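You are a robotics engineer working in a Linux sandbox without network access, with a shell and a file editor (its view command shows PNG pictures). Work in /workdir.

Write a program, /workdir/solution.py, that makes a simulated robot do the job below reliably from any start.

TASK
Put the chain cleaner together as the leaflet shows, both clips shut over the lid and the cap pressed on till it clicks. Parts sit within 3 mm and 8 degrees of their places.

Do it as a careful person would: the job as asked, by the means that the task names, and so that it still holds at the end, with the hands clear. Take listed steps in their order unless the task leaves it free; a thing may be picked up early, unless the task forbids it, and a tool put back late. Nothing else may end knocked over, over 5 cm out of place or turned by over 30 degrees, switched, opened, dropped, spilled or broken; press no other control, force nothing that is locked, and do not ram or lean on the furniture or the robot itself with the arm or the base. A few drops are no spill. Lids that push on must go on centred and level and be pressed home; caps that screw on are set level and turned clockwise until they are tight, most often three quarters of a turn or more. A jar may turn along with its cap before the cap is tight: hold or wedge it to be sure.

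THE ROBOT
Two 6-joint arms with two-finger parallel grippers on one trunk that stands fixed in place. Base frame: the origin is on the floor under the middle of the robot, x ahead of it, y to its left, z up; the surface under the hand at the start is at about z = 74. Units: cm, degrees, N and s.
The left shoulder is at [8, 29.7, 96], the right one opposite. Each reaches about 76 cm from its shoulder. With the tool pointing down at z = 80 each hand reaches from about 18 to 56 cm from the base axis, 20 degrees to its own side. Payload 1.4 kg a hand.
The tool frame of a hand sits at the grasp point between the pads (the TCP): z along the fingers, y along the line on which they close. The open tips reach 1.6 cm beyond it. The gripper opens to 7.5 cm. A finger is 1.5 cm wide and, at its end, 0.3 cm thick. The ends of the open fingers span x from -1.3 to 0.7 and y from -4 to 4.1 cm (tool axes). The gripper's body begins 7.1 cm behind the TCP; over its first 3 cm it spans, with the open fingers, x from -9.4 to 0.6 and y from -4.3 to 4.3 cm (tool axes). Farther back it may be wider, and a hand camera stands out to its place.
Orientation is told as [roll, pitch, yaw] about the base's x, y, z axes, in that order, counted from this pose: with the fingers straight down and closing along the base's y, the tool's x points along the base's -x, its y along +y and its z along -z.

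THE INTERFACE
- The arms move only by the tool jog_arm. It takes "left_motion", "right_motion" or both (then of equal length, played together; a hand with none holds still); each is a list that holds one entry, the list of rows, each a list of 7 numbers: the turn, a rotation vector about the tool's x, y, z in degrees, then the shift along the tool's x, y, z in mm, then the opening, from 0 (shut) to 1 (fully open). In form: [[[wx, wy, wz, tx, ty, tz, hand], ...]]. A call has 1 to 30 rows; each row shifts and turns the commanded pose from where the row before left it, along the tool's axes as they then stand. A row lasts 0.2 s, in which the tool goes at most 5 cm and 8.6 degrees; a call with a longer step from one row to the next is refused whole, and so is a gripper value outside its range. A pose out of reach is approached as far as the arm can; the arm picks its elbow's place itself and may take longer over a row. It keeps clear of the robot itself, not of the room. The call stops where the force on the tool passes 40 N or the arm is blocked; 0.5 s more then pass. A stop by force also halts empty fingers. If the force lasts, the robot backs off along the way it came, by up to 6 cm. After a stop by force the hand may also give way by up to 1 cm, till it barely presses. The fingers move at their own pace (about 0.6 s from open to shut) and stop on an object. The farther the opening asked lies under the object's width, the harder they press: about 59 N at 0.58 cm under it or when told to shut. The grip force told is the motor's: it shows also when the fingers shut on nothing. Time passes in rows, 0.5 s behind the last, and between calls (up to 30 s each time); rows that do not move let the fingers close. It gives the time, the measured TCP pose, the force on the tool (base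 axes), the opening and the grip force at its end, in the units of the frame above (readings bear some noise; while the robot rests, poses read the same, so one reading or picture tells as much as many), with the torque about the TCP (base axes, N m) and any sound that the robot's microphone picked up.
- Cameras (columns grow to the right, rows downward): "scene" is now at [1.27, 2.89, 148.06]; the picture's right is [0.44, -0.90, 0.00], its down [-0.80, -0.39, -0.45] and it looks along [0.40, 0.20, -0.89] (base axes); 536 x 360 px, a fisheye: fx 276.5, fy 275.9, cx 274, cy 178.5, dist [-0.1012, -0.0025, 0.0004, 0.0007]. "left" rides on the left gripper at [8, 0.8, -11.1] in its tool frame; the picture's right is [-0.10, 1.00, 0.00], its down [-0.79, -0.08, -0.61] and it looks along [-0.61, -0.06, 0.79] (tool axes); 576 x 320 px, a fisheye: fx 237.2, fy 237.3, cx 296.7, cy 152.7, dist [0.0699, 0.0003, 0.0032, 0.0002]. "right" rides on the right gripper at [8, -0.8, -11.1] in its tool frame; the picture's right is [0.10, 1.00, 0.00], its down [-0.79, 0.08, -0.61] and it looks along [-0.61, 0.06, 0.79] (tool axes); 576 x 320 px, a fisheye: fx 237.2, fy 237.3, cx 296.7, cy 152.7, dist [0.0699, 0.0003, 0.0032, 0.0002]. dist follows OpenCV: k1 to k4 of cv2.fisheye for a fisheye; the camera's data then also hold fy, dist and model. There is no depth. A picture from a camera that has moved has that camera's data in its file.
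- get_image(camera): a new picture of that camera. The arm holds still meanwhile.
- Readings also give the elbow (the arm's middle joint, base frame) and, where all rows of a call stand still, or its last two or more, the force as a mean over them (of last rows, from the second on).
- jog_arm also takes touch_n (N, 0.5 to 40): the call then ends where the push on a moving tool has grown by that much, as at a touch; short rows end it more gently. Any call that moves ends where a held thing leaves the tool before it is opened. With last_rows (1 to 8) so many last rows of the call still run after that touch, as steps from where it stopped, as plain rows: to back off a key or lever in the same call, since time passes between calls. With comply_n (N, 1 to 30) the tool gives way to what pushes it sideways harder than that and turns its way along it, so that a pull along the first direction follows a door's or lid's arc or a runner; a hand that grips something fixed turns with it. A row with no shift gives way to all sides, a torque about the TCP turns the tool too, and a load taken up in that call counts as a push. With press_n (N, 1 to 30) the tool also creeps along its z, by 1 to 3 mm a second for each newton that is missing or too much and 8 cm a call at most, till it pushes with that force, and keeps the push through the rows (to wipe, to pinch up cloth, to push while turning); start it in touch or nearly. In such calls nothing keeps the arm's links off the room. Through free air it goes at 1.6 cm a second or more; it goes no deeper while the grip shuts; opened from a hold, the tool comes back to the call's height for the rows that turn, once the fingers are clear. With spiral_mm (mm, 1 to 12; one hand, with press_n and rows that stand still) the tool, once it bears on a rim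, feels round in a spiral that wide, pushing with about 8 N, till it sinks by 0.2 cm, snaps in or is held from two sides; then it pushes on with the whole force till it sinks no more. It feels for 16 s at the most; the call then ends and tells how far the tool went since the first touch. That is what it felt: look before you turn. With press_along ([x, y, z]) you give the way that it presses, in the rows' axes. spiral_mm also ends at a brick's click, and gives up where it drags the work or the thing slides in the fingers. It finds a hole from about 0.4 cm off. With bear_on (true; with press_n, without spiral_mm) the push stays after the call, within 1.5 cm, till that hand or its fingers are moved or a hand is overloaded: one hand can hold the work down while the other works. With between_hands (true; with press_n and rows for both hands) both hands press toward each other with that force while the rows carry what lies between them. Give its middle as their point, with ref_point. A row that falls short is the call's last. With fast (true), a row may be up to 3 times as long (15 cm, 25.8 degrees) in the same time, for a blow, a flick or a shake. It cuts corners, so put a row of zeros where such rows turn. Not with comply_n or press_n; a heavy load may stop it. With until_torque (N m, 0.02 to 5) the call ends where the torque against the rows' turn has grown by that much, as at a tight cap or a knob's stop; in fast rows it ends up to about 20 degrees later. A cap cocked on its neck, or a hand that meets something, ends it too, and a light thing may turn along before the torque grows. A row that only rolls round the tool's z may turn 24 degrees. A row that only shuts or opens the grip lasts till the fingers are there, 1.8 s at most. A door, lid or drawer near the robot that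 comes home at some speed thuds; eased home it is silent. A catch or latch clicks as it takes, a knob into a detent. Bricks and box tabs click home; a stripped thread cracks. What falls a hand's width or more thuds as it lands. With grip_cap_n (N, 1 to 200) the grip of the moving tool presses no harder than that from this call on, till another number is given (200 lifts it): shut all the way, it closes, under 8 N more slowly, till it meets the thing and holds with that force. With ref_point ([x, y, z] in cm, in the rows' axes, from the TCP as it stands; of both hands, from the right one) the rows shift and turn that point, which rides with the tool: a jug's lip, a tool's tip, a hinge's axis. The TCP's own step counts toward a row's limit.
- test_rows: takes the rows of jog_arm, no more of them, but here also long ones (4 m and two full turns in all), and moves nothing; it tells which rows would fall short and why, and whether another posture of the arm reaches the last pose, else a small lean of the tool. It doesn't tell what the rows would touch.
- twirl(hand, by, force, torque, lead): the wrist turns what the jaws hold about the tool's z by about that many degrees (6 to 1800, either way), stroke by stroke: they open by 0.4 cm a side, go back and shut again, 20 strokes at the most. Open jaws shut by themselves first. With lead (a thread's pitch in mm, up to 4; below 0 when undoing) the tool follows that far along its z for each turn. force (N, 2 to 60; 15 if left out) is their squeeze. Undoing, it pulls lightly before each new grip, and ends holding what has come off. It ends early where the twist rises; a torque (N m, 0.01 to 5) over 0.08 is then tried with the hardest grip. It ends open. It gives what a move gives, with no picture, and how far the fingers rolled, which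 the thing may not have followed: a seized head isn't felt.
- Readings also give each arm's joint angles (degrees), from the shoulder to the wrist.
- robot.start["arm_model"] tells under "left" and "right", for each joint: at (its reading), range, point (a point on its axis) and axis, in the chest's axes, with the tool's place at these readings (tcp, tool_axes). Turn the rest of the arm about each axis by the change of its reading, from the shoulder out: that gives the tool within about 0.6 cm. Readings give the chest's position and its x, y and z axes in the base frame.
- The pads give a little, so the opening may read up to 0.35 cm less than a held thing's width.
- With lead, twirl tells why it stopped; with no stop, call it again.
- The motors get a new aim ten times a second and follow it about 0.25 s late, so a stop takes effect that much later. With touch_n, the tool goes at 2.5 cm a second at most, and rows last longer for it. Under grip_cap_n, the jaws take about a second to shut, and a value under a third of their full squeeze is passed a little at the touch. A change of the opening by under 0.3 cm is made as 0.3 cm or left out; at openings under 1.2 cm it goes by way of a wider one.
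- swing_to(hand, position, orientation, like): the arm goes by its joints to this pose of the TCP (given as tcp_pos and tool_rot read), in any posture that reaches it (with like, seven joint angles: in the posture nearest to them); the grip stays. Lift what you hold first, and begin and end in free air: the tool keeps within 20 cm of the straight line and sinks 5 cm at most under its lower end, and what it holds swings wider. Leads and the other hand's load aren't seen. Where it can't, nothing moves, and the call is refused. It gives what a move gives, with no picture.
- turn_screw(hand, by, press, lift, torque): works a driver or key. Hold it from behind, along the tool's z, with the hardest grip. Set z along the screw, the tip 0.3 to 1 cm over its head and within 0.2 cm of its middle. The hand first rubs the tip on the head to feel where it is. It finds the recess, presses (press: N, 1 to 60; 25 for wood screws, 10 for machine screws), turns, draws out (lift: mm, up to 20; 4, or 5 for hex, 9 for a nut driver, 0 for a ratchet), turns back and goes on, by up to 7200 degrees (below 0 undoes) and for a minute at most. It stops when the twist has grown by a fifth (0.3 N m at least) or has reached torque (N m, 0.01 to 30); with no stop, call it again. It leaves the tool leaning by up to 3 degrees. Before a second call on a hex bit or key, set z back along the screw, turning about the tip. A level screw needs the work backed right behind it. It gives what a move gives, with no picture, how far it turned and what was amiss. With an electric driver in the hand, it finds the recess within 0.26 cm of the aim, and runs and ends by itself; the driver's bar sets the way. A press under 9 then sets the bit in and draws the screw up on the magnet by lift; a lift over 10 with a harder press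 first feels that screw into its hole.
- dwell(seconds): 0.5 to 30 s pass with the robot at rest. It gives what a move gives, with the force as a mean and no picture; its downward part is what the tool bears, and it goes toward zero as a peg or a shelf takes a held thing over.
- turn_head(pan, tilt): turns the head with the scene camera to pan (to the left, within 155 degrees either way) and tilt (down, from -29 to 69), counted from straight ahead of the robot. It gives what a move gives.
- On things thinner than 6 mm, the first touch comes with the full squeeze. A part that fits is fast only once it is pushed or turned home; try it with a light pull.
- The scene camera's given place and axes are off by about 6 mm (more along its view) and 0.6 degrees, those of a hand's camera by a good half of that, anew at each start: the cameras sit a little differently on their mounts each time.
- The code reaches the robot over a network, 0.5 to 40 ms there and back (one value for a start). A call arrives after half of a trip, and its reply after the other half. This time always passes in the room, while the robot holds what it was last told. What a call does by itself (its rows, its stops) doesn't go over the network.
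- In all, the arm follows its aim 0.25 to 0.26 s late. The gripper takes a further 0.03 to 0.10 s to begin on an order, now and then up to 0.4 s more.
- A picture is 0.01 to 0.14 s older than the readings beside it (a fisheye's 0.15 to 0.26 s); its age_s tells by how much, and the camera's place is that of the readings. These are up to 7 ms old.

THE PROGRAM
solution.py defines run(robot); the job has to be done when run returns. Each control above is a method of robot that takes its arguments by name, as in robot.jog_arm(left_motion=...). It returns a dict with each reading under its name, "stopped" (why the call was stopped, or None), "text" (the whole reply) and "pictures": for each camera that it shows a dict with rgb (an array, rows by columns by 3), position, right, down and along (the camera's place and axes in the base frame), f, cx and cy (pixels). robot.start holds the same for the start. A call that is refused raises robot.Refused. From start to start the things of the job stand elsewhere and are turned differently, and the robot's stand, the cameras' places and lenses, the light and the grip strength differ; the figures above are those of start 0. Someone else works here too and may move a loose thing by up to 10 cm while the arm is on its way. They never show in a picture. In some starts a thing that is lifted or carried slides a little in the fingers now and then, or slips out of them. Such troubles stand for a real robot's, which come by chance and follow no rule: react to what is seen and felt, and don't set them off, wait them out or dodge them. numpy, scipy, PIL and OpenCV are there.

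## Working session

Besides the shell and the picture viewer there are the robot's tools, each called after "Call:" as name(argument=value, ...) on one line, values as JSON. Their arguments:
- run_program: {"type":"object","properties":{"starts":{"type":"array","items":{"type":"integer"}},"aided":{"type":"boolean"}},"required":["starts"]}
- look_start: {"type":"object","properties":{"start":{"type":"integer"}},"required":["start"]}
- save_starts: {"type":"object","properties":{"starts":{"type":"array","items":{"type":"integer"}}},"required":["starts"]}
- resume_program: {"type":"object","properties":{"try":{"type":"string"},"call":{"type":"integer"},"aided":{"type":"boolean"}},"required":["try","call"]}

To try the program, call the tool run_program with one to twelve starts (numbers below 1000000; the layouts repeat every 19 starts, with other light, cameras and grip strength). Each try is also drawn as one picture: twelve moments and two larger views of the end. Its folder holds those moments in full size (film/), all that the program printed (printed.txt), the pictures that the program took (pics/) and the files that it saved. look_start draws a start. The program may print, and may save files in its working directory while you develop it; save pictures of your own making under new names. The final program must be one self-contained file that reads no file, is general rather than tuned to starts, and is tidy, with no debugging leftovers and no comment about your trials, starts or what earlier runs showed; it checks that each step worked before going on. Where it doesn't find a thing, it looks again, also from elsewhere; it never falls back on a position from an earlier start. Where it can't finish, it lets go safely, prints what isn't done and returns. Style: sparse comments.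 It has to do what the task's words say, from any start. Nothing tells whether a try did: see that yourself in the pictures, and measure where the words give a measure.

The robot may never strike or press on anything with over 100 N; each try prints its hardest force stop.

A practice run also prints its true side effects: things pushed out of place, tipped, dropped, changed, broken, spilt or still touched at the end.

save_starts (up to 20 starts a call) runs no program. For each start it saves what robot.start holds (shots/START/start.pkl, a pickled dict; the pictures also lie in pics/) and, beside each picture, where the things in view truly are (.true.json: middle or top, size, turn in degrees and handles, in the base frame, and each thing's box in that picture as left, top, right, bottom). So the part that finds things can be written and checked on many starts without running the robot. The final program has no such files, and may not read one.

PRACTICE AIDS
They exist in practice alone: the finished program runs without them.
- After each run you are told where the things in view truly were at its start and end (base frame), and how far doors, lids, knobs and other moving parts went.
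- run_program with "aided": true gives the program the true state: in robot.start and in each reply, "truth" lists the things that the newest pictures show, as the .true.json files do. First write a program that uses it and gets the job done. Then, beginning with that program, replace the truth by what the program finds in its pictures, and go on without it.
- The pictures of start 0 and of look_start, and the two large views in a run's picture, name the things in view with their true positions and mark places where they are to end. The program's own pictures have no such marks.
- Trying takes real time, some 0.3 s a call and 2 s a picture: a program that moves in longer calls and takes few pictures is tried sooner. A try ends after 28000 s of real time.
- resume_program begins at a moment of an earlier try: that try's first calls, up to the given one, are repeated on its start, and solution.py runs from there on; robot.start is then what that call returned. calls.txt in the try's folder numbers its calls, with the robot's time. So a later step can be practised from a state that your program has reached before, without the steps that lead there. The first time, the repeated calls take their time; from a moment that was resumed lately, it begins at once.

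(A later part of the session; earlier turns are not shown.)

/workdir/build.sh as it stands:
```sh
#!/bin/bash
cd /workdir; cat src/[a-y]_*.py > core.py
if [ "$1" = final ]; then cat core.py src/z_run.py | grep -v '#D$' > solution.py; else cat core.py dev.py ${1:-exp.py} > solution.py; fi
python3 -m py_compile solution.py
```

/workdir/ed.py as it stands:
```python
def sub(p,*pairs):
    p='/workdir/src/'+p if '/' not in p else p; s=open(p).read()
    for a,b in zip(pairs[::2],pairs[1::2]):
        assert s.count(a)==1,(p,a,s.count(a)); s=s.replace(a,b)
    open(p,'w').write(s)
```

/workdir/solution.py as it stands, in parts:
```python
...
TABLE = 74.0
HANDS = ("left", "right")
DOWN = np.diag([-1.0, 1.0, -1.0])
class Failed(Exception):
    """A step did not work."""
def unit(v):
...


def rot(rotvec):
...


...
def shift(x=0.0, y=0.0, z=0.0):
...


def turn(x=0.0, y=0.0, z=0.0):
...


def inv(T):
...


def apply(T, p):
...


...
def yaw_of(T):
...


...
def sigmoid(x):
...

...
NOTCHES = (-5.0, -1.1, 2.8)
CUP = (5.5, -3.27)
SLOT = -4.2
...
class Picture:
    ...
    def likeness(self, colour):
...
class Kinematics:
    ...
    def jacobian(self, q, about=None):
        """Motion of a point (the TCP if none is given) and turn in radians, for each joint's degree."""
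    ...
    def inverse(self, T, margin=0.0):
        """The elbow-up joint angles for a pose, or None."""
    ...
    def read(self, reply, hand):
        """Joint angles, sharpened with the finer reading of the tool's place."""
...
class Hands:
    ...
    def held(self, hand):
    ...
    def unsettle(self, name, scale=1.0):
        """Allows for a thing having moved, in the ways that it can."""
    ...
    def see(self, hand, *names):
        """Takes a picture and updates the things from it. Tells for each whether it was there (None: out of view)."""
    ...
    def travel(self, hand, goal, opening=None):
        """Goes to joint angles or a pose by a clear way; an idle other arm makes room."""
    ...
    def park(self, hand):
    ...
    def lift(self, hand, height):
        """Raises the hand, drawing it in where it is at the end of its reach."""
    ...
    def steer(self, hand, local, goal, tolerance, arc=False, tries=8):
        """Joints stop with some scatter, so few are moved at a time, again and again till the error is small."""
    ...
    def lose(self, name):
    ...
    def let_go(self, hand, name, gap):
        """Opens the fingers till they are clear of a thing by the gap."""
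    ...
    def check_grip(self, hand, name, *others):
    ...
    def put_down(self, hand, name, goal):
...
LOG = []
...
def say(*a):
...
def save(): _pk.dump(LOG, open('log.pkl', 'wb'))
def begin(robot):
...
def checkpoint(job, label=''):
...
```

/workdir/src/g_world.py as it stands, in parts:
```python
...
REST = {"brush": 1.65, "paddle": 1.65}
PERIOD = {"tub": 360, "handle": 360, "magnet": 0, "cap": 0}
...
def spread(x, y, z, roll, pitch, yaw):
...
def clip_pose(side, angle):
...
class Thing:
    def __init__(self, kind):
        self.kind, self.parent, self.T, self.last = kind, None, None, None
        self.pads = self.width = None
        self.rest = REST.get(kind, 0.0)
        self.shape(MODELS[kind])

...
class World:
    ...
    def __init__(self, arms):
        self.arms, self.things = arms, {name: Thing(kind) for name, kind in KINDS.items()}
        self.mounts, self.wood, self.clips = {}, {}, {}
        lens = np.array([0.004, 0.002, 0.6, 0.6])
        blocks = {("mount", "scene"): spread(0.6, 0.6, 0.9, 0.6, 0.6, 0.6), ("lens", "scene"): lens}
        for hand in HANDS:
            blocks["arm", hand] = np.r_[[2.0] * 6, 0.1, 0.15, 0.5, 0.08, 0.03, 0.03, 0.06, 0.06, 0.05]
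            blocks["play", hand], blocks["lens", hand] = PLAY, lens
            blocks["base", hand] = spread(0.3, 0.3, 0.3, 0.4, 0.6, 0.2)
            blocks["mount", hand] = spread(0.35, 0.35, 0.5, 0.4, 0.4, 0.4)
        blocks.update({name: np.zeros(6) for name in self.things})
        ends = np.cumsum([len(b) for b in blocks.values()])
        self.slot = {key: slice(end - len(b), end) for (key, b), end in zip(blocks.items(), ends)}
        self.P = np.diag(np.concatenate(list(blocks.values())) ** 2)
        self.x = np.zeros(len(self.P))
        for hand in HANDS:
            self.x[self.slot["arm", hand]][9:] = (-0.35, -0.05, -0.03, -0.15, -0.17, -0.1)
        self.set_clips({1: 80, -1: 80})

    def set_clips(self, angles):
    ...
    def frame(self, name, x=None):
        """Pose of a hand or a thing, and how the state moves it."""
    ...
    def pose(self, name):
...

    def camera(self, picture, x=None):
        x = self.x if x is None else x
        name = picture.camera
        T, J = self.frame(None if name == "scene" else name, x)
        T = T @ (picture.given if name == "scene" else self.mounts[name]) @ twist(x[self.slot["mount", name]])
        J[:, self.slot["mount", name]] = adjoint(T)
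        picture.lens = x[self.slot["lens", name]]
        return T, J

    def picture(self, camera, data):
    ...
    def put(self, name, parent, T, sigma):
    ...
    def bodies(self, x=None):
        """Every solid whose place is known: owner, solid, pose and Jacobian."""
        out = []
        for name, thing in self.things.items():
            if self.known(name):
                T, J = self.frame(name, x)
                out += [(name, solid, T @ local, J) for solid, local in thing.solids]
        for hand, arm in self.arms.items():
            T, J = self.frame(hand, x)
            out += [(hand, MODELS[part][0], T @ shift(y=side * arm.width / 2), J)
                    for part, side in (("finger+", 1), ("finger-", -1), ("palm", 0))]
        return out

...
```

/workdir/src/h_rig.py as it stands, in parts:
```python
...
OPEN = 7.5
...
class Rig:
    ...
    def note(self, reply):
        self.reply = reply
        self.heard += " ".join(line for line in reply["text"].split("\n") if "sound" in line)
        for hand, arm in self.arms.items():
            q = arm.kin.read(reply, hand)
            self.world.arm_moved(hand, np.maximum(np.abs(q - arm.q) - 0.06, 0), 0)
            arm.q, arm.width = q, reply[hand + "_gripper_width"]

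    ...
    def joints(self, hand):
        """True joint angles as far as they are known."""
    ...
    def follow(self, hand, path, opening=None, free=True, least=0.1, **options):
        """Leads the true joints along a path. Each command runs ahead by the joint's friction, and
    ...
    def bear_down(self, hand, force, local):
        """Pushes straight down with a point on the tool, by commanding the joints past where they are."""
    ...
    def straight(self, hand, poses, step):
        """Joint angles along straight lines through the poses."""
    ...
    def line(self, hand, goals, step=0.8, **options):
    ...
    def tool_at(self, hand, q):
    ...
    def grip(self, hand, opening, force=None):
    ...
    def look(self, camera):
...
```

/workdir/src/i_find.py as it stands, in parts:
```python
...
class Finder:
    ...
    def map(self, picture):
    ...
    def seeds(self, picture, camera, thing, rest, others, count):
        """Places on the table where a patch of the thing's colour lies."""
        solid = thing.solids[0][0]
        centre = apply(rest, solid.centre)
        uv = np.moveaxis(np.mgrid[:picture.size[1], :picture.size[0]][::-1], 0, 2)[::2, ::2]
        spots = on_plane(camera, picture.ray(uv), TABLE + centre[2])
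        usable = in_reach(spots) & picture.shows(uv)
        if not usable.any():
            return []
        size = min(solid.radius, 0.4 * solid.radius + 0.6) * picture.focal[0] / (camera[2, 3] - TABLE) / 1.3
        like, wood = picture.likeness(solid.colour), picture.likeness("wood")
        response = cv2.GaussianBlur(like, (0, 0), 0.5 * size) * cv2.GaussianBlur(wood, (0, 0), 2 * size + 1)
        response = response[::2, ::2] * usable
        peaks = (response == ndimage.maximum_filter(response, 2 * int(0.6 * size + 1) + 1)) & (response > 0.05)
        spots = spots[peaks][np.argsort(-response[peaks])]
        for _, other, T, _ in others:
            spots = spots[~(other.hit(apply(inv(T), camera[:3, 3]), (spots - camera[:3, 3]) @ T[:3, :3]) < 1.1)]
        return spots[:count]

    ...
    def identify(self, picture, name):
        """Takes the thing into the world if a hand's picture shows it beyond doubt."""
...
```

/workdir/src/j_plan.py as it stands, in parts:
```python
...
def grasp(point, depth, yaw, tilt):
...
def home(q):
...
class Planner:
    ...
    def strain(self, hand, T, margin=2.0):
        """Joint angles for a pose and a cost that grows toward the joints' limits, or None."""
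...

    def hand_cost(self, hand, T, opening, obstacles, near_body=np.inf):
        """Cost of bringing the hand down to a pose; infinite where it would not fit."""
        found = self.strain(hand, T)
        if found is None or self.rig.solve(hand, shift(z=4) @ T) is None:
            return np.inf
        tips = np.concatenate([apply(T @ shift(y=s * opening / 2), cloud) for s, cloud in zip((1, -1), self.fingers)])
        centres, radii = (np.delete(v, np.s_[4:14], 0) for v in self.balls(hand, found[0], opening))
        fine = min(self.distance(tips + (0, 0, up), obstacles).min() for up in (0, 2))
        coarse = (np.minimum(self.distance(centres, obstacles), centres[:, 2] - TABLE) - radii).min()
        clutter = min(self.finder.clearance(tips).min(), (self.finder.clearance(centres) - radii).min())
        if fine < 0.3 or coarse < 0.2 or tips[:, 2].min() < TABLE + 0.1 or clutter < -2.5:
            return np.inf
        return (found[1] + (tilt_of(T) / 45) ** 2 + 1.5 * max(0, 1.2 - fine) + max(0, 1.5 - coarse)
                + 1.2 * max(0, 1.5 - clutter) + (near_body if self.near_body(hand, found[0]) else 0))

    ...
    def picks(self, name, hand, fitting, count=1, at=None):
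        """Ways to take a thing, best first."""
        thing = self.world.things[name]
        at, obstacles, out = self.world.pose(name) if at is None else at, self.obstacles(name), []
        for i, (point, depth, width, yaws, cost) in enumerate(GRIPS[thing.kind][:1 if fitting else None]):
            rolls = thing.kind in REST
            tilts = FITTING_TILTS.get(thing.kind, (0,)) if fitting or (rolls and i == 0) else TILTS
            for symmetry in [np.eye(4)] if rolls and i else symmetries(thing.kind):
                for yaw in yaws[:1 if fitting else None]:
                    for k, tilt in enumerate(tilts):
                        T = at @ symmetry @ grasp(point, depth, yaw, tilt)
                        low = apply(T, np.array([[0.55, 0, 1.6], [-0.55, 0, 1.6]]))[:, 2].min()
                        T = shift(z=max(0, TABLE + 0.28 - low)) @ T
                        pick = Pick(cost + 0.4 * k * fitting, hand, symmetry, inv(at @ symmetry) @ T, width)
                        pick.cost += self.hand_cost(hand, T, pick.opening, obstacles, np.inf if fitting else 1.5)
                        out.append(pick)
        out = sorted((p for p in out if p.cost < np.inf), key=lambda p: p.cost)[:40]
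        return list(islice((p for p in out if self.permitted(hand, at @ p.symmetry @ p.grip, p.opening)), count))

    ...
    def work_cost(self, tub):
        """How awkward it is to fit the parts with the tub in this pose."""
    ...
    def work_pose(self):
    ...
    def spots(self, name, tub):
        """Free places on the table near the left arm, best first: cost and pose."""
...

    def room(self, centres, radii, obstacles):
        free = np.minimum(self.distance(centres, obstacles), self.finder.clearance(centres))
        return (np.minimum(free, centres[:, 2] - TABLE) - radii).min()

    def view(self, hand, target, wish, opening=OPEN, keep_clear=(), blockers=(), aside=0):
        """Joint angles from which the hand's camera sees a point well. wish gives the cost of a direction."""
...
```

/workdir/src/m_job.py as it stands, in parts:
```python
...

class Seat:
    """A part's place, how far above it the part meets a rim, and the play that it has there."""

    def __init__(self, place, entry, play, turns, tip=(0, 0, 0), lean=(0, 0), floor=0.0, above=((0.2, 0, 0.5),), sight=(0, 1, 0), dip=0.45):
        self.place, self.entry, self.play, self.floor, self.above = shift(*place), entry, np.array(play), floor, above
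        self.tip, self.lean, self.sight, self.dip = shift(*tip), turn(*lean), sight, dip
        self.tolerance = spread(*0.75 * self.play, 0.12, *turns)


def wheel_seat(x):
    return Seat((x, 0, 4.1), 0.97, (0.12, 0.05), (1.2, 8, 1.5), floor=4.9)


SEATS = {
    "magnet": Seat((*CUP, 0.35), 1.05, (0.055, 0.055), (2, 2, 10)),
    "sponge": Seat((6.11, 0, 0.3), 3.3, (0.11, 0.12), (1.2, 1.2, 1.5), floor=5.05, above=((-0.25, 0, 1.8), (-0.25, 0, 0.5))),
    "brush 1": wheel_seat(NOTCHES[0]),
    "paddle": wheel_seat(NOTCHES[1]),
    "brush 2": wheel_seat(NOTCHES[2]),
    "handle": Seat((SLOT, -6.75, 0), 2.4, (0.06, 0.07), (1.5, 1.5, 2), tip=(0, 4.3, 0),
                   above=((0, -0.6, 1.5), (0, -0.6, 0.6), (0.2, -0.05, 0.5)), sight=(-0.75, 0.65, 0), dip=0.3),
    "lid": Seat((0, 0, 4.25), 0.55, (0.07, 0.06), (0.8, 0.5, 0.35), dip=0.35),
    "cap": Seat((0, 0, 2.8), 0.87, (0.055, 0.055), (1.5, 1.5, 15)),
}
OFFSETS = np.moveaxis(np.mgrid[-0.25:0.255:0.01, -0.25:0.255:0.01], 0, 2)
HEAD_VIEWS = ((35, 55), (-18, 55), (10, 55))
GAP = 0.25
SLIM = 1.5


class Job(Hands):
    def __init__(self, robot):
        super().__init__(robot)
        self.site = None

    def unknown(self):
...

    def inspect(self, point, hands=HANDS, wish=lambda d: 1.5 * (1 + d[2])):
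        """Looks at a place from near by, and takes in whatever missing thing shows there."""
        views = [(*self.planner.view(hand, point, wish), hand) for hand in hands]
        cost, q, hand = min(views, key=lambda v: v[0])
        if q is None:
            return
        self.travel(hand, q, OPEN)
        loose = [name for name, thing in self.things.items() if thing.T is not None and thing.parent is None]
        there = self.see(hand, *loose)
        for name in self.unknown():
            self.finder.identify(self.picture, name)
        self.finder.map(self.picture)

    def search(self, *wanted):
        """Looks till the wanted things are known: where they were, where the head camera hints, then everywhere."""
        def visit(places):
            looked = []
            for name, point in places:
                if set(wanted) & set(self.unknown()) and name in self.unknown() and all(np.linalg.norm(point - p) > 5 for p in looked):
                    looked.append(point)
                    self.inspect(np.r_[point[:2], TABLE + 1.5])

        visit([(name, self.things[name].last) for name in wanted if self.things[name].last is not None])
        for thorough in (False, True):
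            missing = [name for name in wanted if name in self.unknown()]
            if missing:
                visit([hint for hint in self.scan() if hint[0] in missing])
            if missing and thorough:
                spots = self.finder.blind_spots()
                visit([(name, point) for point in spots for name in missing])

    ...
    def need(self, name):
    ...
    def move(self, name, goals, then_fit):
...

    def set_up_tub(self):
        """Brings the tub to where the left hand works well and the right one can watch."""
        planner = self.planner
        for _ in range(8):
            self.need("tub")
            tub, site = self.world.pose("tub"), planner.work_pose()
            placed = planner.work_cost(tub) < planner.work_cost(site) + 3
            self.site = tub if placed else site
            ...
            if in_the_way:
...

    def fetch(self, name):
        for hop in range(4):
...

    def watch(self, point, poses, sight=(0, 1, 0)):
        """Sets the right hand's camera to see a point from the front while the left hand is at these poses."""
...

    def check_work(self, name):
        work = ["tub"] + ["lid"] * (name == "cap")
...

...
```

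View /workdir/runs/026_start7/pics/000_scene.png

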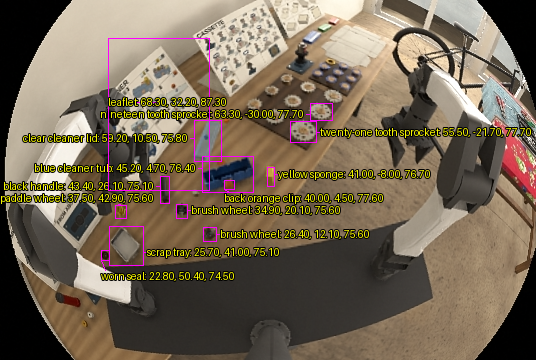

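```bash
cd /workdir && python3 - <<'E'
from ed import sub
sub('h_rig.py','''" ".join(line for line in reply["text"].split("\\n") if "sound" in line)''','''" ".join(line for line in reply["text"].split("\\n") if line.startswith("heard"))''')
sub('g_world.py','''    def camera(self, picture, x=None):''','''    def assembly(self, name):
        """The solids of a thing and of all that is fitted to it, with their poses in its frame."""
        fitted = [(child, thing) for child, thing in self.things.items() if thing.parent == name]
        return self.things[name].solids + [(solid, thing.T @ T) for child, thing in fitted for solid, T in self.assembly(child)]

    def camera(self, picture, x=None):''',
'''    def __init__(self, kind):
        self.kind, self.parent, self.T, self.last = kind, None, None, None''','''    def __init__(self, name, kind):
        self.name, self.kind, self.parent, self.T, self.last = name, kind, None, None, None''',
'Thing(kind) for','Thing(name, kind) for')
sub('i_find.py','''for solid, local in thing.solids]
        centre''','''for solid, local in self.world.assembly(thing.name)]
        centre''',
'''        like, wood = picture.likeness(solid.colour), picture.likeness("wood")
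''','''        like = np.max([picture.likeness(s.colour) for s, _ in self.world.assembly(thing.name) if s.radius >= solid.radius], 0)
        wood = picture.likeness("wood")
''')
sub('j_plan.py','''    def hand_cost(self, hand, T, opening, obstacles, near_body=np.inf):''','''    def hand_cost(self, hand, T, opening, obstacles, near_body=np.inf, margin=0.3):''',
'if fine < 0.3 or','if fine < margin or',
'''np.inf if fitting else 1.5)''','''np.inf if fitting else 1.5, 0.0 if thing.parent else 0.3)''',
'''    def room(self, centres''','''    def set_down(self, name, goals):
        """The best of the goals for a thing as it is held."""
        thing, obstacles = self.world.things[name], self.obstacles(name)
        turns, ways = np.arange(0, 360, PERIOD.get(thing.kind, 180) or 30), []
        for cost, goal in goals:
            for T in (goal @ turn(z=a) for a in turns):
                found = self.strain(thing.parent, T @ inv(thing.T))
                ways += [] if found is None else [(cost + found[1], cost, T)]
        ways = [(cost + self.hand_cost(thing.parent, T @ inv(thing.T), thing.width + 1.5, obstacles), T)
                for _, cost, T in sorted(ways, key=lambda w: w[0])[:60]]
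        return min(ways + [(1e3, None)], key=lambda w: w[0])[1]

    def room(self, centres''')
s=open('src/m_job.py').read()
a=s.index('class Seat:'); b=s.index('HEAD_VIEWS =')
s=s[:a]+'''class Seat:
    """A part's place, how far above it the part meets a rim, and the play that it has there."""

    def __init__(self, place, entry, play, turns, base="tub", tip=(0, 0, 0), span=(0, 0), floor=0.0, dip=0.45,
                 above=((0.2, 0, 0.5),), sight=(0, 1, 0), limits=(0.27, 6)):
        self.place, self.entry, self.play, self.base = shift(*place), entry, np.array(play), base
        self.tolerance = spread(*0.75 * self.play, 0.12, *turns)
        self.tip = shift(*tip)  # the point that goes in first
        self.ends = np.array([(*span, 0)]) * [[1], [-1]]  # from there to both ends that must sink in
        self.floor = floor  # the fingertips stay above this
        self.dip, self.above, self.sight, self.limits = dip, above, sight, limits

    def chance(self, errors, soft):
        x, y, yaw = np.abs(np.moveaxis(errors, -1, 0))
        return sigmoid((self.play[0] - x) / soft) * sigmoid((self.play[1] - y - yaw * self.ends[0, 0]) / soft)


def wheel_seat(x):
    return Seat((x, 0, 4.1), 0.97, (0.12, 0.05), (1.2, 8, 1.5), span=(0, 1.5), floor=4.9)


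SEATS = {
    "magnet": Seat((*CUP, 0.35), 1.05, (0.055, 0.055), (2, 2, 10), limits=(0.33, 12)),
    "sponge": Seat((6.11, 0, 0.35), 3.25, (0.11, 0.12), (1.2, 1.2, 1.5), floor=5.05, above=((-0.25, 0, 1.8), (-0.25, 0, 0.5))),
    "brush 1": wheel_seat(NOTCHES[0]),
    "paddle": wheel_seat(NOTCHES[1]),
    "brush 2": wheel_seat(NOTCHES[2]),
    "handle": Seat((SLOT, -6.75, 0), 2.4, (0.06, 0.07), (1.5, 1.5, 2), tip=(0, 4.3, 0), dip=0.3,
                   above=((0, -0.6, 1.5), (0, -0.6, 0.6), (0.2, -0.05, 0.5)), sight=(-0.75, 0.65, 0), limits=(0.4, 6)),
    "lid": Seat((0, 0, 4.25), 0.55, (0.07, 0.06), (0.8, 0.5, 0.35), span=(7.5, 0), dip=0.35, limits=(0.25, 1.3)),
    "cap": Seat((0, 0, 3.05), 0.62, (0.055, 0.055), (1.5, 1.5, 15), base="lid", dip=0.35, limits=(0.35, 8)),
}
'''+s[b:]
a=s.index('    def inspect(')
s=s[:a]+'''    def inspect(self, point):
        """Looks at a place from near by, and takes in whatever missing thing shows there."""
        views = [(*self.planner.view(hand, point, lambda d: 1.5 * (1 + d[2]) + 4 * bool(self.held(hand))), hand) for hand in HANDS]
        _, q, hand = min(views, key=lambda v: v[0])
        if q is None:
            return
        self.travel(hand, q, None if self.held(hand) else OPEN)
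        self.see(hand, *[name for name, thing in self.things.items() if thing.T is not None and thing.parent is None])
        for name in self.unknown():
            self.finder.identify(self.picture, name)
        self.finder.map(self.picture)

'''+s[s.index('    def search('):]
a=s.index('    def set_up_tub(')
s=s[:a]+'''    def set_up_tub(self, coming=None):
        """Brings the tub to where the left hand works well and the right one can watch, and clears the place."""
        planner = self.planner
        for _ in range(8):
            self.need("tub")
            tub, site = self.world.pose("tub"), planner.work_pose()
            patience = np.inf if "handle" in self.done else 6 if self.done else 3
            placed = planner.work_cost(tub) < planner.work_cost(site) + patience
            self.site = tub if placed else site
            in_the_way = [name for name in planner.in_the_way(self.site) if not (placed and name == coming)]
            if in_the_way:
                self.move(in_the_way[0], planner.spots(in_the_way[0], self.site)[:150], True)
            elif placed:
                return
            else:
                self.move("tub", [(0, site)] + [(5 + abs(a) / 60, site @ turn(z=a)) for a in (45, -45, 75, -75, 105, -105)], False)
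        raise Failed("the tub could not be set up")

'''+s[s.index('    def fetch('):]
a=s.index('    def check_work(')
s=s[:a]+'''    def check_work(self, name, hands=HANDS):
        """Updates the part and the tub, and makes sure that both are there."""
        work, there = [name, "tub"] + ["lid"] * (name == "cap"), []
        for hand in hands:
            there.append(self.check_grip(hand, *work) if self.held(hand) == name else self.see(hand, *work))
        if all(not seen["tub"] and not seen.get("lid") for seen in there):
            if not self.finder.identify(self.picture, "tub"):
                self.lose("tub")
            raise Failed("the tub is not where it was")
        return [seen[name] for seen in there]

    def mouth(self, name):
        seat = SEATS[name]
        return self.world.pose(seat.base) @ shift(z=seat.entry) @ seat.place @ seat.tip

    def offset(self, name):
        """The part's error from its mouth in x, y and yaw, and the height of its higher end."""
        T = inv(self.mouth(name)) @ self.world.pose(name) @ SEATS[name].tip
        return np.r_[T[:2, 3], np.radians(yaw_of(T))], apply(T, SEATS[name].ends)[:, 2].max()

    def engage(self, name):
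        """Sets the part down on its opening by the shoulder alone, hop after hop, till it sinks in.
        Each miss tells where the opening is not."""
        rig, thing, seat = self.rig, self.things[name], SEATS[name]
        guesses = self.planner.random.standard_t(4, (3000, 3)) * (0.05, 0.05, 0.001 * seat.ends[0, 0])
        belief, rim = np.ones(len(guesses)), 0.0

        def swung(height):
            return rig.joints("left") + np.eye(6)[1] * (height - self.offset(name)[1]) / down[2]

        for hop in range(30):
            down = rig.arms["left"].kin.jacobian(rig.joints("left"), self.mouth(name)[:3, 3])[:3, 1]
            aim = guesses[(seat.chance(guesses[:500, None] - guesses, 0.02) @ belief).argmax()] * (hop > 0)
            for _ in range(1 if hop else 2):
                if hop % 2 == 0:
                    self.check_work(name)
                goal = shift(*down * GAP / down[2]) @ self.mouth(name) @ pose(rot((0, 0, aim[2])), (*aim[:2], rim))
                n = self.steer("left", thing.T @ seat.tip, goal, seat.tolerance, arc=True)
            inside = rig.tool_at("left", swung(rim - 0.12))
            deeper = shift(*-0.08 * unit(down[:2]), -seat.dip) @ inside
            rig.follow("left", [swung(rim - 0.12)] * 3 + rig.straight("left", [inside, deeper], 0.15), free=False)
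            landed, height = self.offset(name)
            say("    HOP", name, hop, n, 10 * aim * (1, 1, 5.7), 10 * landed * (1, 1, 5.7), round(10 * height, 1))  #D
            self.unsettle("tub", 0.3)
            if height < rim - 0.17:
                self.unsettle("tub")
                self.unsettle(name, 0.5)
                self.check_work(name)
                say("    IN?", round(10 * self.offset(name)[1], 1))  #D
                if self.offset(name)[1] < rim - 0.17:
                    return
            belief *= 1 - 0.8 * seat.chance(landed - guesses, 0.012)
            rim += 0.5 * np.clip(self.offset(name)[1] - rim, -0.05, 0.15)
            rig.follow("left", [swung(rim + GAP + 0.1)])
        raise Failed(f"the {name} does not go in")

    def lower(self, name):
        """Leads an engaged part down to its seat."""
        world, seat, before = self.world, SEATS[name], np.inf
        for push in range(7):
            height = self.offset(name)[1]
            tips = (inv(world.pose(seat.base)) @ world.pose("left") @ shift(z=1.6))[2, 3] - seat.floor
            left = min(height + seat.entry, tips)
            say("    DOWN", push, round(height + seat.entry, 2), round(tips, 2), self.rig.reply["left_ft_force"])  #D
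            if left < 0.14 or left < 0.32 and before - left < 0.04:
                return
            step = min(left + 0.1 + 0.12 * push, max(1.0, left / 2), tips)
            goal = self.mouth(name) @ shift(z=height - step) @ inv(self.things[name].T @ seat.tip)
            self.rig.line("left", [goal], step=0.3, free=False)
            self.unsettle("tub")
            self.unsettle(name, 0.3)
            self.check_work(name)
            before = left
        raise Failed(f"the {name} jams")

    def insert(self, name):
        """Brings the held part into its place and lets it go."""
        thing, seat = self.things[name], SEATS[name]

        def tool(x, y, z):
            return self.mouth(name) @ shift(x, y, z) @ inv(thing.T @ seat.tip)

        checkpoint(self, "insert")  #D
        self.travel("left", shift(z=2.5) @ tool(*seat.above[0]))
        self.unsettle(name, 0.3)
        self.unsettle("tub", 0.3)
        self.check_grip("left", name, "tub")
        self.watch(self.mouth(name)[:3, 3], [tool(0, 0, z) for z in (0, -seat.entry, 3)], seat.sight)
        self.check_work(name)
        self.rig.line("left", [tool(*point) for point in seat.above])
        self.engage(name)
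        self.lower(name)
        self.let_go("left", name, 0.45)
        self.world.put(name, seat.base, seat.place, np.zeros(6))
        self.lift("left", 4)

    def sits(self, name):
        """Looks at a part that was let go, and tells whether it is in its place."""
        seat = SEATS[name]
        self.unsettle("tub", 0.5)
        self.unsettle(name)
        if True not in self.check_work(name):
            self.lose(name)
            raise Failed(f"the {name} is not in its place")
        T, axis = inv(seat.place) @ self.things[name].T, 1 if self.things[name].kind in (*REST, "handle") else 2
        distance, angle = np.linalg.norm((T @ seat.tip - seat.tip)[:3, 3]), np.degrees(np.arccos(min(1, T[axis, axis])))
        say("    SEATED", name, 10 * (T @ seat.tip - seat.tip)[:3, 3], round(angle, 1))  #D
        return distance < seat.limits[0] and angle < seat.limits[1]

    def press(self, name, point, yaw, forces):
        """Presses on a fitted part with the shut fingers, harder and harder till it clicks."""
        rig, world, tips = self.rig, self.world, shift(z=1.6)

        def goal(up):
            return shift(*apply(world.pose(name), np.array(point)) + (0, 0, up)) @ turn(z=yaw_of(world.pose("tub")) + yaw) @ pose(DOWN)

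        self.travel("left", goal(3) @ inv(tips), 0)
        rig.line("left", [goal(0.7) @ inv(tips)])
        self.check_work(name)
        self.steer("left", tips, goal(0.4), spread(0.12, 0.12, 0.2, 2, 2, 5), arc=True)
        rig.line("left", [goal(-0.1) @ inv(tips)], free=False)
        for force in forces:
            rig.bear_down("left", force, tips[:3, 3])
            say("    PRESS", force, rig.reply["left_ft_force"], 10 * (inv(goal(0)) @ world.pose("left") @ tips)[:3, 3], rig.heard)  #D
            if self.clicked():
                break
        rig.bear_down("left", 0, tips[:3, 3])
        self.lift("left", 3)

    def clicked(self):
        return "snap" in self.rig.heard or "click" in self.rig.heard

    def fit(self, name):
        if self.held("left") != name:
            self.set_up_tub(name)
            self.fetch(name)
        self.rig.heard = ""
        self.insert(name)
        placed = self.sits(name)
        if name == "handle" and not placed:
            self.press(name, (0, 2.3, 2.1), 270, (6,))
            placed = self.sits(name)
        if name == "cap" and placed:
            self.press(name, (0, 0, 1.26), 0, (8, 14, 20, 26, 31))
            placed = self.clicked() and self.sits(name)
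        if not placed:
            raise Failed(f"the {name} does not sit right")

    def shut_clip(self, side):
        """Swings a clip up with one finger of the leaning hand, then squeezes it home."""
        rig, world, finger = self.rig, self.world, shift(0, side * OPEN / 2, 1.1)
        width = 3.3 + (3.3 if world.clips[-side] < 5 else 2.48)

        def lip(angle, lean, out=0.0, back=0.0):
            point = apply(clip_pose(side, angle), np.array([0, 0.6, 2.26]))
            return world.pose("tub") @ shift(1.3, *point[1:]) @ turn(x=-side * lean) @ pose(DOWN) @ shift(0, side * out, -back)

        self.need("tub")
        self.travel("left", lip(80, 48, 0.7, 4) @ inv(finger), OPEN)
        for back in (1.5, 0):
            self.check_work("lid", ["left"])
            rig.line("left", [lip(80, 48, 0.5, back) @ inv(finger)])
        self.check_work("lid", ["left"])
        self.steer("left", finger, lip(80, 48, 0.3), spread(0.25, 0.2, 0.2, 3, 3, 3), tries=4)
        stroke = [lip(angle, lean) @ inv(finger) for angle, lean in ((65, 45), (50, 38), (35, 28), (22, 15), (12, 0))]
        rig.line("left", stroke, step=0.4, free=False)
        world.set_clips({side: 14})
        self.unsettle("tub", 0.5)
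        self.see("left", "tub", "lid")
        rig.line("left", [world.pose("tub") @ grasp((1.1, side * (3.3 - width / 2), 5.45), 0.5, 0, 0)], free=False)
        rig.heard = ""
        for force in (15, 25, 36, 48):
            rig.grip("left", 0, force)
            reached = rig.arms["left"].width
            say("    CLIP", side, force, reached, rig.reply["left_grasp_force"], rig.heard)  #D
            if self.clicked() or reached < width:
                break
        rig.grip("left", OPEN)
        self.lift("left", 4)
        self.unsettle("tub")
        if not self.clicked() and abs(reached - width + 0.1) > 0.15:
            raise Failed("a clip does not shut")
        world.set_clips({side: 0})
        self.check_work("lid", ["left"])

    def recover(self, keep=None):
        """Frees the hands and puts down what they hold, except for a part to be tried again."""
        for hand in HANDS:
            name = self.held(hand)
            if name and self.rig.arms[hand].width < 0.6:
                self.lose(name)
            if self.world.pose(hand)[2, 3] < TABLE + 11:
                if not self.held(hand) and self.rig.arms[hand].opening == 0:
                    self.rig.grip(hand, self.rig.arms[hand].width + 1)
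                self.lift(hand, 4)
        for hand in HANDS:
            name = self.held(hand)
            if name and name != keep:
                self.need("tub")
                goals = [(0, self.site)] if name == "tub" else self.planner.spots(name, self.site)[:150]
                goal = self.planner.set_down(name, goals)
                if goal is None:
                    raise Failed(f"there is no place for the {name}")
                self.put_down(hand, name, goal)

    def attempt(self, step, *arguments, tries=6):
        for n in range(tries):
            try:
                if n:
                    workable = "tub" not in self.unknown() and np.abs(self.world.pose("tub") - self.site).max() < 1.5
                    self.recover(arguments[0] if step == self.fit and n % 2 and workable and self.tried else None)
                say("STEP", step.__name__, arguments, n)  #D
                checkpoint(self)  #D
                return step(*arguments)
            except Failed as reason:
                say("  FAILED", reason)  #D
                checkpoint(self, "failed")  #D
                if n == tries - 1:
                    raise
'''
s=s.replace('''        self.site = None
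''','''        self.site, self.done, self.tried = None, [], False
''').replace('''        self.rig.heard = ""
        self.insert(name)
''','''        self.rig.heard, self.tried = "", True
        self.insert(name)
''').replace('''        if self.held("left") != name:
''','''        if self.held("left") != name:
            self.tried = False
''')
open('src/m_job.py','w').write(s)
E
cat > exp.py <<'E'
def leaflet(job):
    t=[t for e in LOG if e[0]=='pic' for t in e[4] or [] if t['name']=='leaflet']
    if t:
        c=np.array(t[0]['centre']); q=job.rig.arms['left'].kin.inverse(shift(*(c[:2]-32*unit(c[:2]-(6,30))),92)@turn(z=np.degrees(np.arctan2(c[1]-30,c[0]-6)))@turn(y=-55)@pose(DOWN))
        if q is not None: job.travel('left',q,OPEN); job.rig.look('left'); job.park('left')
def run(robot):
    job=begin(robot); t0=_time.process_time(); w0=_time.time()
    try:
        job.attempt(job.prepare)
        for name in list(SEATS)[:7]:
            job.attempt(job.fit,name,tries=4); job.done.append(name)
        for s in (1,-1): job.attempt(job.shut_clip,s,tries=2)
        job.attempt(job.fit,'cap',tries=3)
        for h in HANDS: job.park(h)
        say('ALL DONE')
        leaflet(job)
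    except Exception: say(_tb.format_exc())
    say('cpu',_time.process_time()-t0,'wall',_time.time()-w0)
    save()
E
./build.sh; python3 -m pyflakes solution.py 2>/dev/null | head
```

```text
(no output)
```

```bash
cd /workdir && python3 - <<'E'
from ed import sub
sub('m_job.py','''                    workable = "tub" not in self.unknown() and np.abs(self.world.pose("tub") - self.site).max() < 1.5
                    self.recover(arguments[0] if step == self.fit and n % 2 and workable and self.tried else None)''',
'''                    again = step == self.fit and n % 2 and self.tried and "tub" not in self.unknown()
                    self.recover(arguments[0] if again and np.abs(self.world.pose("tub") - self.site).max() < 1.5 else None)''')
E
./build.sh
```

```text
(no output)
```

Call:
run_program(starts=[3,7,12,19], aided=true)

```text
start 3: the program ran to its end; ended at 1127 s after 751 calls; force stops 0; side effects: none; picture: runs/027_start3/film.png
truly, at the start (base frame, cm): blue cleaner tub middle [37.5, 17.3, 76.4], turned -92.0 degrees; round magnet middle [65.5, -9.4, 75.1], turned 43.0 degrees; yellow sponge middle [56.6, 7.1, 76.7], turned -147.0 degrees; brush wheel middle [53.7, 14.4, 75.6], turned -8.0 degrees; paddle wheel middle [63.5, 23.5, 75.6], turned -155.0 degrees; brush wheel middle [45.9, 9.5, 75.6], turned 25.0 degrees; clear cleaner lid middle [57.0, -5.8, 75.8], turned -109.0 degrees; black handle middle [54.7, 27.0, 75.1], turned -160.0 degrees; orange filler cap middle [28.0, 2.1, 74.6], turned -135.0 degrees; front orange clip middle [34.6, 16.5, 77.6], turned to 80.0 degrees (shut 0.0, open 80.0); twenty-one tooth sprocket middle [28.9, -19.6, 77.7], turned -107.0 degrees; back orange clip middle [42.6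, 16.2, 77.6], turned to 80.0 degrees (shut 0.0, open 80.0); sixteen tooth sprocket middle [40.1, -19.4, 77.7], turned -119.0 degrees; nineteen tooth sprocket middle [28.5, -31.0, 77.7], turned -104.0 degrees; fifteen tooth sprocket middle [39.1, -29.4, 77.7], turned -83.0 degrees; thirteen tooth sprocket middle [49.5, -20.2, 77.7], turned -112.0 degrees
truly, at the end (base frame, cm): blue cleaner tub middle [35.3, 19.1, 76.4], turned -19.0 degrees; yellow sponge middle [41.5, 18.1, 77.1], turned 161.0 degrees; paddle wheel middle [34.6, 20.5, 78.1], turned -19.0 degrees; clear cleaner lid middle [35.7, 20.1, 80.0], turned 161.0 degrees; black handle middle [29.5, 15.2, 75.3], turned -19.0 degrees; seventeen tooth sprocket middle [28.3, -41.2, 77.7], turned -68.0 degrees; blue spacer middle [27.3, -50.7, 77.1], turned -90.0 degrees; nineteen tooth sprocket middle [28.5, -31.0, 77.7], turned -104.0 degrees; blue spacer middle [33.7, -50.7, 77.1], turned -90.0 degrees; fourteen tooth sprocket middle [38.5, -39.6, 77.7], turned -74.0 degrees; blue spacer middle [40.1, -50.7, 77.1], turned -90.0 degrees; spacer board middle [33.7, -57.0, 75.7], turned -90.0 degrees; fifteen tooth sprocket middle [39.1, -29.4, 77.7], turned -83.0 degrees; sprocket board middle [38.7, -30.0, 76.0], turned -90.0 degrees; twenty-one tooth sprocket middle [28.9, -19.6, 77.7], turned -107.0 degrees; eleven tooth sprocket middle [47.9, -39.2, 77.7], turned -106.0 degrees
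truly, parts that move: front orange clip turns from 0 (shut) to 80 (open) degrees: 80 at the start, -0 to 81.3 on the way, 0 at the end; back orange clip turns from 0 (shut) to 80 (open) degrees: 80 at the start, -0 to 81.2 on the way, 0 at the end

start 7: the program ran to its end; ended at 541 s after 279 calls; force stops 0; side effects: none; picture: runs/027_start7/film.png
truly, at the start (base frame, cm): blue cleaner tub middle [45.2, 4.7, 76.4], turned 102.0 degrees; round magnet middle [39.9, 15.4, 75.1], turned -165.0 degrees; yellow sponge middle [41.0, -8.0, 76.7], turned 75.0 degrees; brush wheel middle [26.4, 12.1, 75.6], turned -150.0 degrees; paddle wheel middle [37.5, 42.9, 75.6], turned 81.0 degrees; brush wheel middle [34.9, 20.1, 75.6], turned -96.0 degrees; clear cleaner lid middle [59.2, 10.5, 75.8], turned -21.0 degrees; black handle middle [43.4, 26.1, 75.1], turned 96.0 degrees; scrap tray middle [25.7, 41.0, 75.1], turned -45.0 degrees; back orange clip middle [40.0, 4.5, 77.6], turned to 80.0 degrees (shut 0.0, open 80.0); front orange clip middle [47.8, 6.1, 77.6], turned to 80.0 degrees (shut 0.0, open 80.0); new seal middle [17.1, 44.7, 74.5], turned -45.0 degrees; worn seal middle [22.8, 50.4, 74.5], turned -45.0 degrees; twenty-one tooth sprocket middle [55.5, -21.7, 77.7], turned -62.0 degrees; nineteen tooth sprocket middle [63.3, -30.0, 77.7], turned -59.0 degrees; leaflet middle [68.3, 32.2, 87.3], turned -37.0 degrees
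truly, at the end (base frame, cm): blue cleaner tub middle [37.8, 24.4, 78.1], turned -23.0 degrees; yellow sponge middle [41.0, -8.0, 76.7], turned 75.0 degrees; brush wheel middle [26.4, 12.1, 75.6], turned -150.0 degrees; paddle wheel middle [37.5, 42.9, 75.6], turned 81.0 degrees; brush wheel middle [31.1, -0.8, 75.6], turned -59.0 degrees; clear cleaner lid middle [59.2, 10.5, 75.8], turned -21.0 degrees; black handle middle [40.2, 23.7, 75.1], turned 151.0 degrees; orange filler cap middle [67.7, 3.4, 74.6], turned -136.0 degrees; twenty-one tooth sprocket middle [55.5, -21.7, 77.7], turned -62.0 degrees; nineteen tooth sprocket middle [63.3, -30.0, 77.7], turned -59.0 degrees; scrap tray middle [25.7, 41.0, 75.1], turned -45.0 degrees; back orange clip middle [40.3, 28.9, 79.6], turned to 71.7 degrees (shut 0.0, open 80.0); worn seal middle [22.8, 50.4, 74.5], turned -45.0 degrees; sixteen tooth sprocket middle [63.3, -13.6, 77.7], turned -74.0 degrees; fifteen tooth sprocket middle [69.7, -21.4, 77.7], turned -38.0 degrees; seventeen tooth sprocket middle [70.4, -37.4, 77.7], turned -23.0 degrees
truly, parts that move: back orange clip turns from 0 (shut) to 80 (open) degrees: 80 at the start, 63.3 to 80.2 on the way, 71.7 at the end; front orange clip turns from 0 (shut) to 80 (open) degrees: 80 at the start, 79.7 to 84.1 on the way, 84.1 at the end

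start 12: the program ran to its end; ended at 1244 s after 838 calls; force stops 0; side effects: cc cap is still touched; picture: runs/027_start12/film.png
truly, at the start (base frame, cm): blue cleaner tub middle [47.9, -5.1, 76.4], turned -97.0 degrees; round magnet middle [45.6, -16.3, 75.1], turned 14.0 degrees; yellow sponge middle [56.0, 0.0, 76.7], turned -42.0 degrees; brush wheel middle [29.5, -3.6, 75.6], turned -150.0 degrees; paddle wheel middle [47.9, 15.0, 75.6], turned -22.0 degrees; brush wheel middle [38.2, 2.0, 75.6], turned 122.0 degrees; clear cleaner lid middle [54.2, -27.7, 75.8], turned -99.0 degrees; black handle middle [54.4, 14.8, 75.1], turned 6.0 degrees; orange filler cap middle [44.9, -22.5, 74.6], turned 19.0 degrees; front orange clip middle [45.0, -5.6, 77.6], turned to 80.0 degrees (shut 0.0, open 80.0); sixteen tooth sprocket middle [35.1, -39.4, 77.7], turned -119.0 degrees; twenty-one tooth sprocket middle [23.9, -39.6, 77.7], turned -107.0 degrees; thirteen tooth sprocket middle [44.5, -40.2, 77.7], turned -112.0 degrees; scrap tray middle [47.2, 25.8, 75.1], turned -90.0 degrees; fifteen tooth sprocket middle [34.1, -49.4, 77.7], turned -83.0 degrees; new seal middle [43.7, 34.5, 74.5], turned -90.0 degrees
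truly, at the end (base frame, cm): blue cleaner tub middle [35.1, 17.9, 76.4], turned -20.0 degrees; round magnet middle [39.6, 14.0, 75.5], turned -58.0 degrees; yellow sponge middle [41.3, 16.9, 77.1], turned -20.0 degrees; brush wheel middle [30.8, 20.6, 78.1], turned 160.0 degrees; paddle wheel middle [34.5, 19.3, 78.1], turned 160.0 degrees; brush wheel middle [38.1, 18.0, 78.1], turned 160.0 degrees; clear cleaner lid middle [35.5, 18.9, 80.1], turned 160.0 degrees; black handle middle [29.3, 14.0, 75.3], turned -20.0 degrees; orange filler cap middle [29.6, 1.1, 77.6], turned 55.0 degrees; front orange clip middle [35.4, 16.1, 78.7], turned to 0.0 degrees (shut 0.0, open 80.0); back orange clip middle [37.2, 21.2, 78.7], turned to 0.0 degrees (shut 0.0, open 80.0); scrap tray middle [47.2, 25.8, 75.1], turned -90.0 degrees; new seal middle [43.7, 34.5, 74.5], turned -90.0 degrees; worn seal middle [51.7, 34.5, 74.5], turned -90.0 degrees; sixteen tooth sprocket middle [35.1, -39.4, 77.7], turned -119.0 degrees; twenty-one tooth sprocket middle [23.9, -39.6, 77.7], turned -107.0 degrees
truly, parts that move: front orange clip turns from 0 (shut) to 80 (open) degrees: 80 at the start, -0 to 81.7 on the way, 0 at the end; back orange clip turns from 0 (shut) to 80 (open) degrees: 80 at the start, -0 to 81.3 on the way, 0 at the end

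start 19: the program ran to its end; ended at 969 s after 636 calls; force stops 0; side effects: none; picture: runs/027_start19/film.png
truly, at the start (base frame, cm): blue cleaner tub middle [35.6, 14.5, 76.4], turned 1.0 degrees; round magnet middle [36.9, -6.6, 75.1], turned 162.0 degrees; yellow sponge middle [43.8, 22.3, 76.7], turned 58.0 degrees; brush wheel middle [55.5, 6.9, 75.6], turned 132.0 degrees; paddle wheel middle [41.3, 5.8, 75.6], turned -117.0 degrees; brush wheel middle [50.1, 13.8, 75.6], turned -174.0 degrees; clear cleaner lid middle [47.4, -9.5, 75.8], turned -118.0 degrees; black handle middle [34.4, 28.0, 75.1], turned 6.0 degrees; orange filler cap middle [35.3, 8.2, 74.6], turned -102.0 degrees; back orange clip middle [36.4, 19.6, 77.6], turned to 80.0 degrees (shut 0.0, open 80.0); front orange clip middle [36.5, 11.6, 77.6], turned to 80.0 degrees (shut 0.0, open 80.0); twenty-one tooth sprocket middle [23.9, -24.6, 77.7], turned -107.0 degrees; sixteen tooth sprocket middle [35.1, -24.4, 77.7], turned -119.0 degrees; thirteen tooth sprocket middle [44.5, -25.2, 77.7], turned -112.0 degrees; scrap tray middle [47.2, 40.8, 75.1], turned -90.0 degrees; fifteen tooth sprocket middle [34.1, -34.4, 77.7], turned -83.0 degrees
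truly, at the end (base frame, cm): blue cleaner tub middle [36.0, 19.1, 76.4], turned -20.0 degrees; round magnet middle [40.4, 15.2, 75.5], turned 21.0 degrees; yellow sponge middle [42.1, 18.2, 77.1], turned -20.0 degrees; brush wheel middle [31.7, 21.9, 78.1], turned 160.0 degrees; paddle wheel middle [35.4, 20.5, 78.1], turned -20.0 degrees; brush wheel middle [39.1, 19.2, 78.1], turned 160.0 degrees; clear cleaner lid middle [36.4, 20.2, 80.0], turned 160.0 degrees; black handle middle [30.1, 15.4, 75.3], turned -20.0 degrees; orange filler cap middle [36.4, 20.2, 81.8], turned -90.0 degrees; seventeen tooth sprocket middle [23.3, -46.2, 77.7], turned -68.0 degrees; nineteen tooth sprocket middle [23.5, -36.0, 77.7], turned -104.0 degrees; fourteen tooth sprocket middle [33.5, -44.6, 77.7], turned -74.0 degrees; blue spacer middle [22.3, -55.7, 77.1], turned -90.0 degrees; blue spacer middle [28.7, -55.7, 77.1], turned -90.0 degrees; fifteen tooth sprocket middle [34.1, -34.4, 77.7], turned -83.0 degrees; twenty-one tooth sprocket middle [23.9, -24.6, 77.7], turned -107.0 degrees
truly, parts that move: back orange clip turns from 0 (shut) to 80 (open) degrees: 80 at the start, -0 to 80.6 on the way, 0 at the end; front orange clip turns from 0 (shut) to 80 (open) degrees: 80 at the start, -0 to 80.7 on the way, 0 at the end
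```

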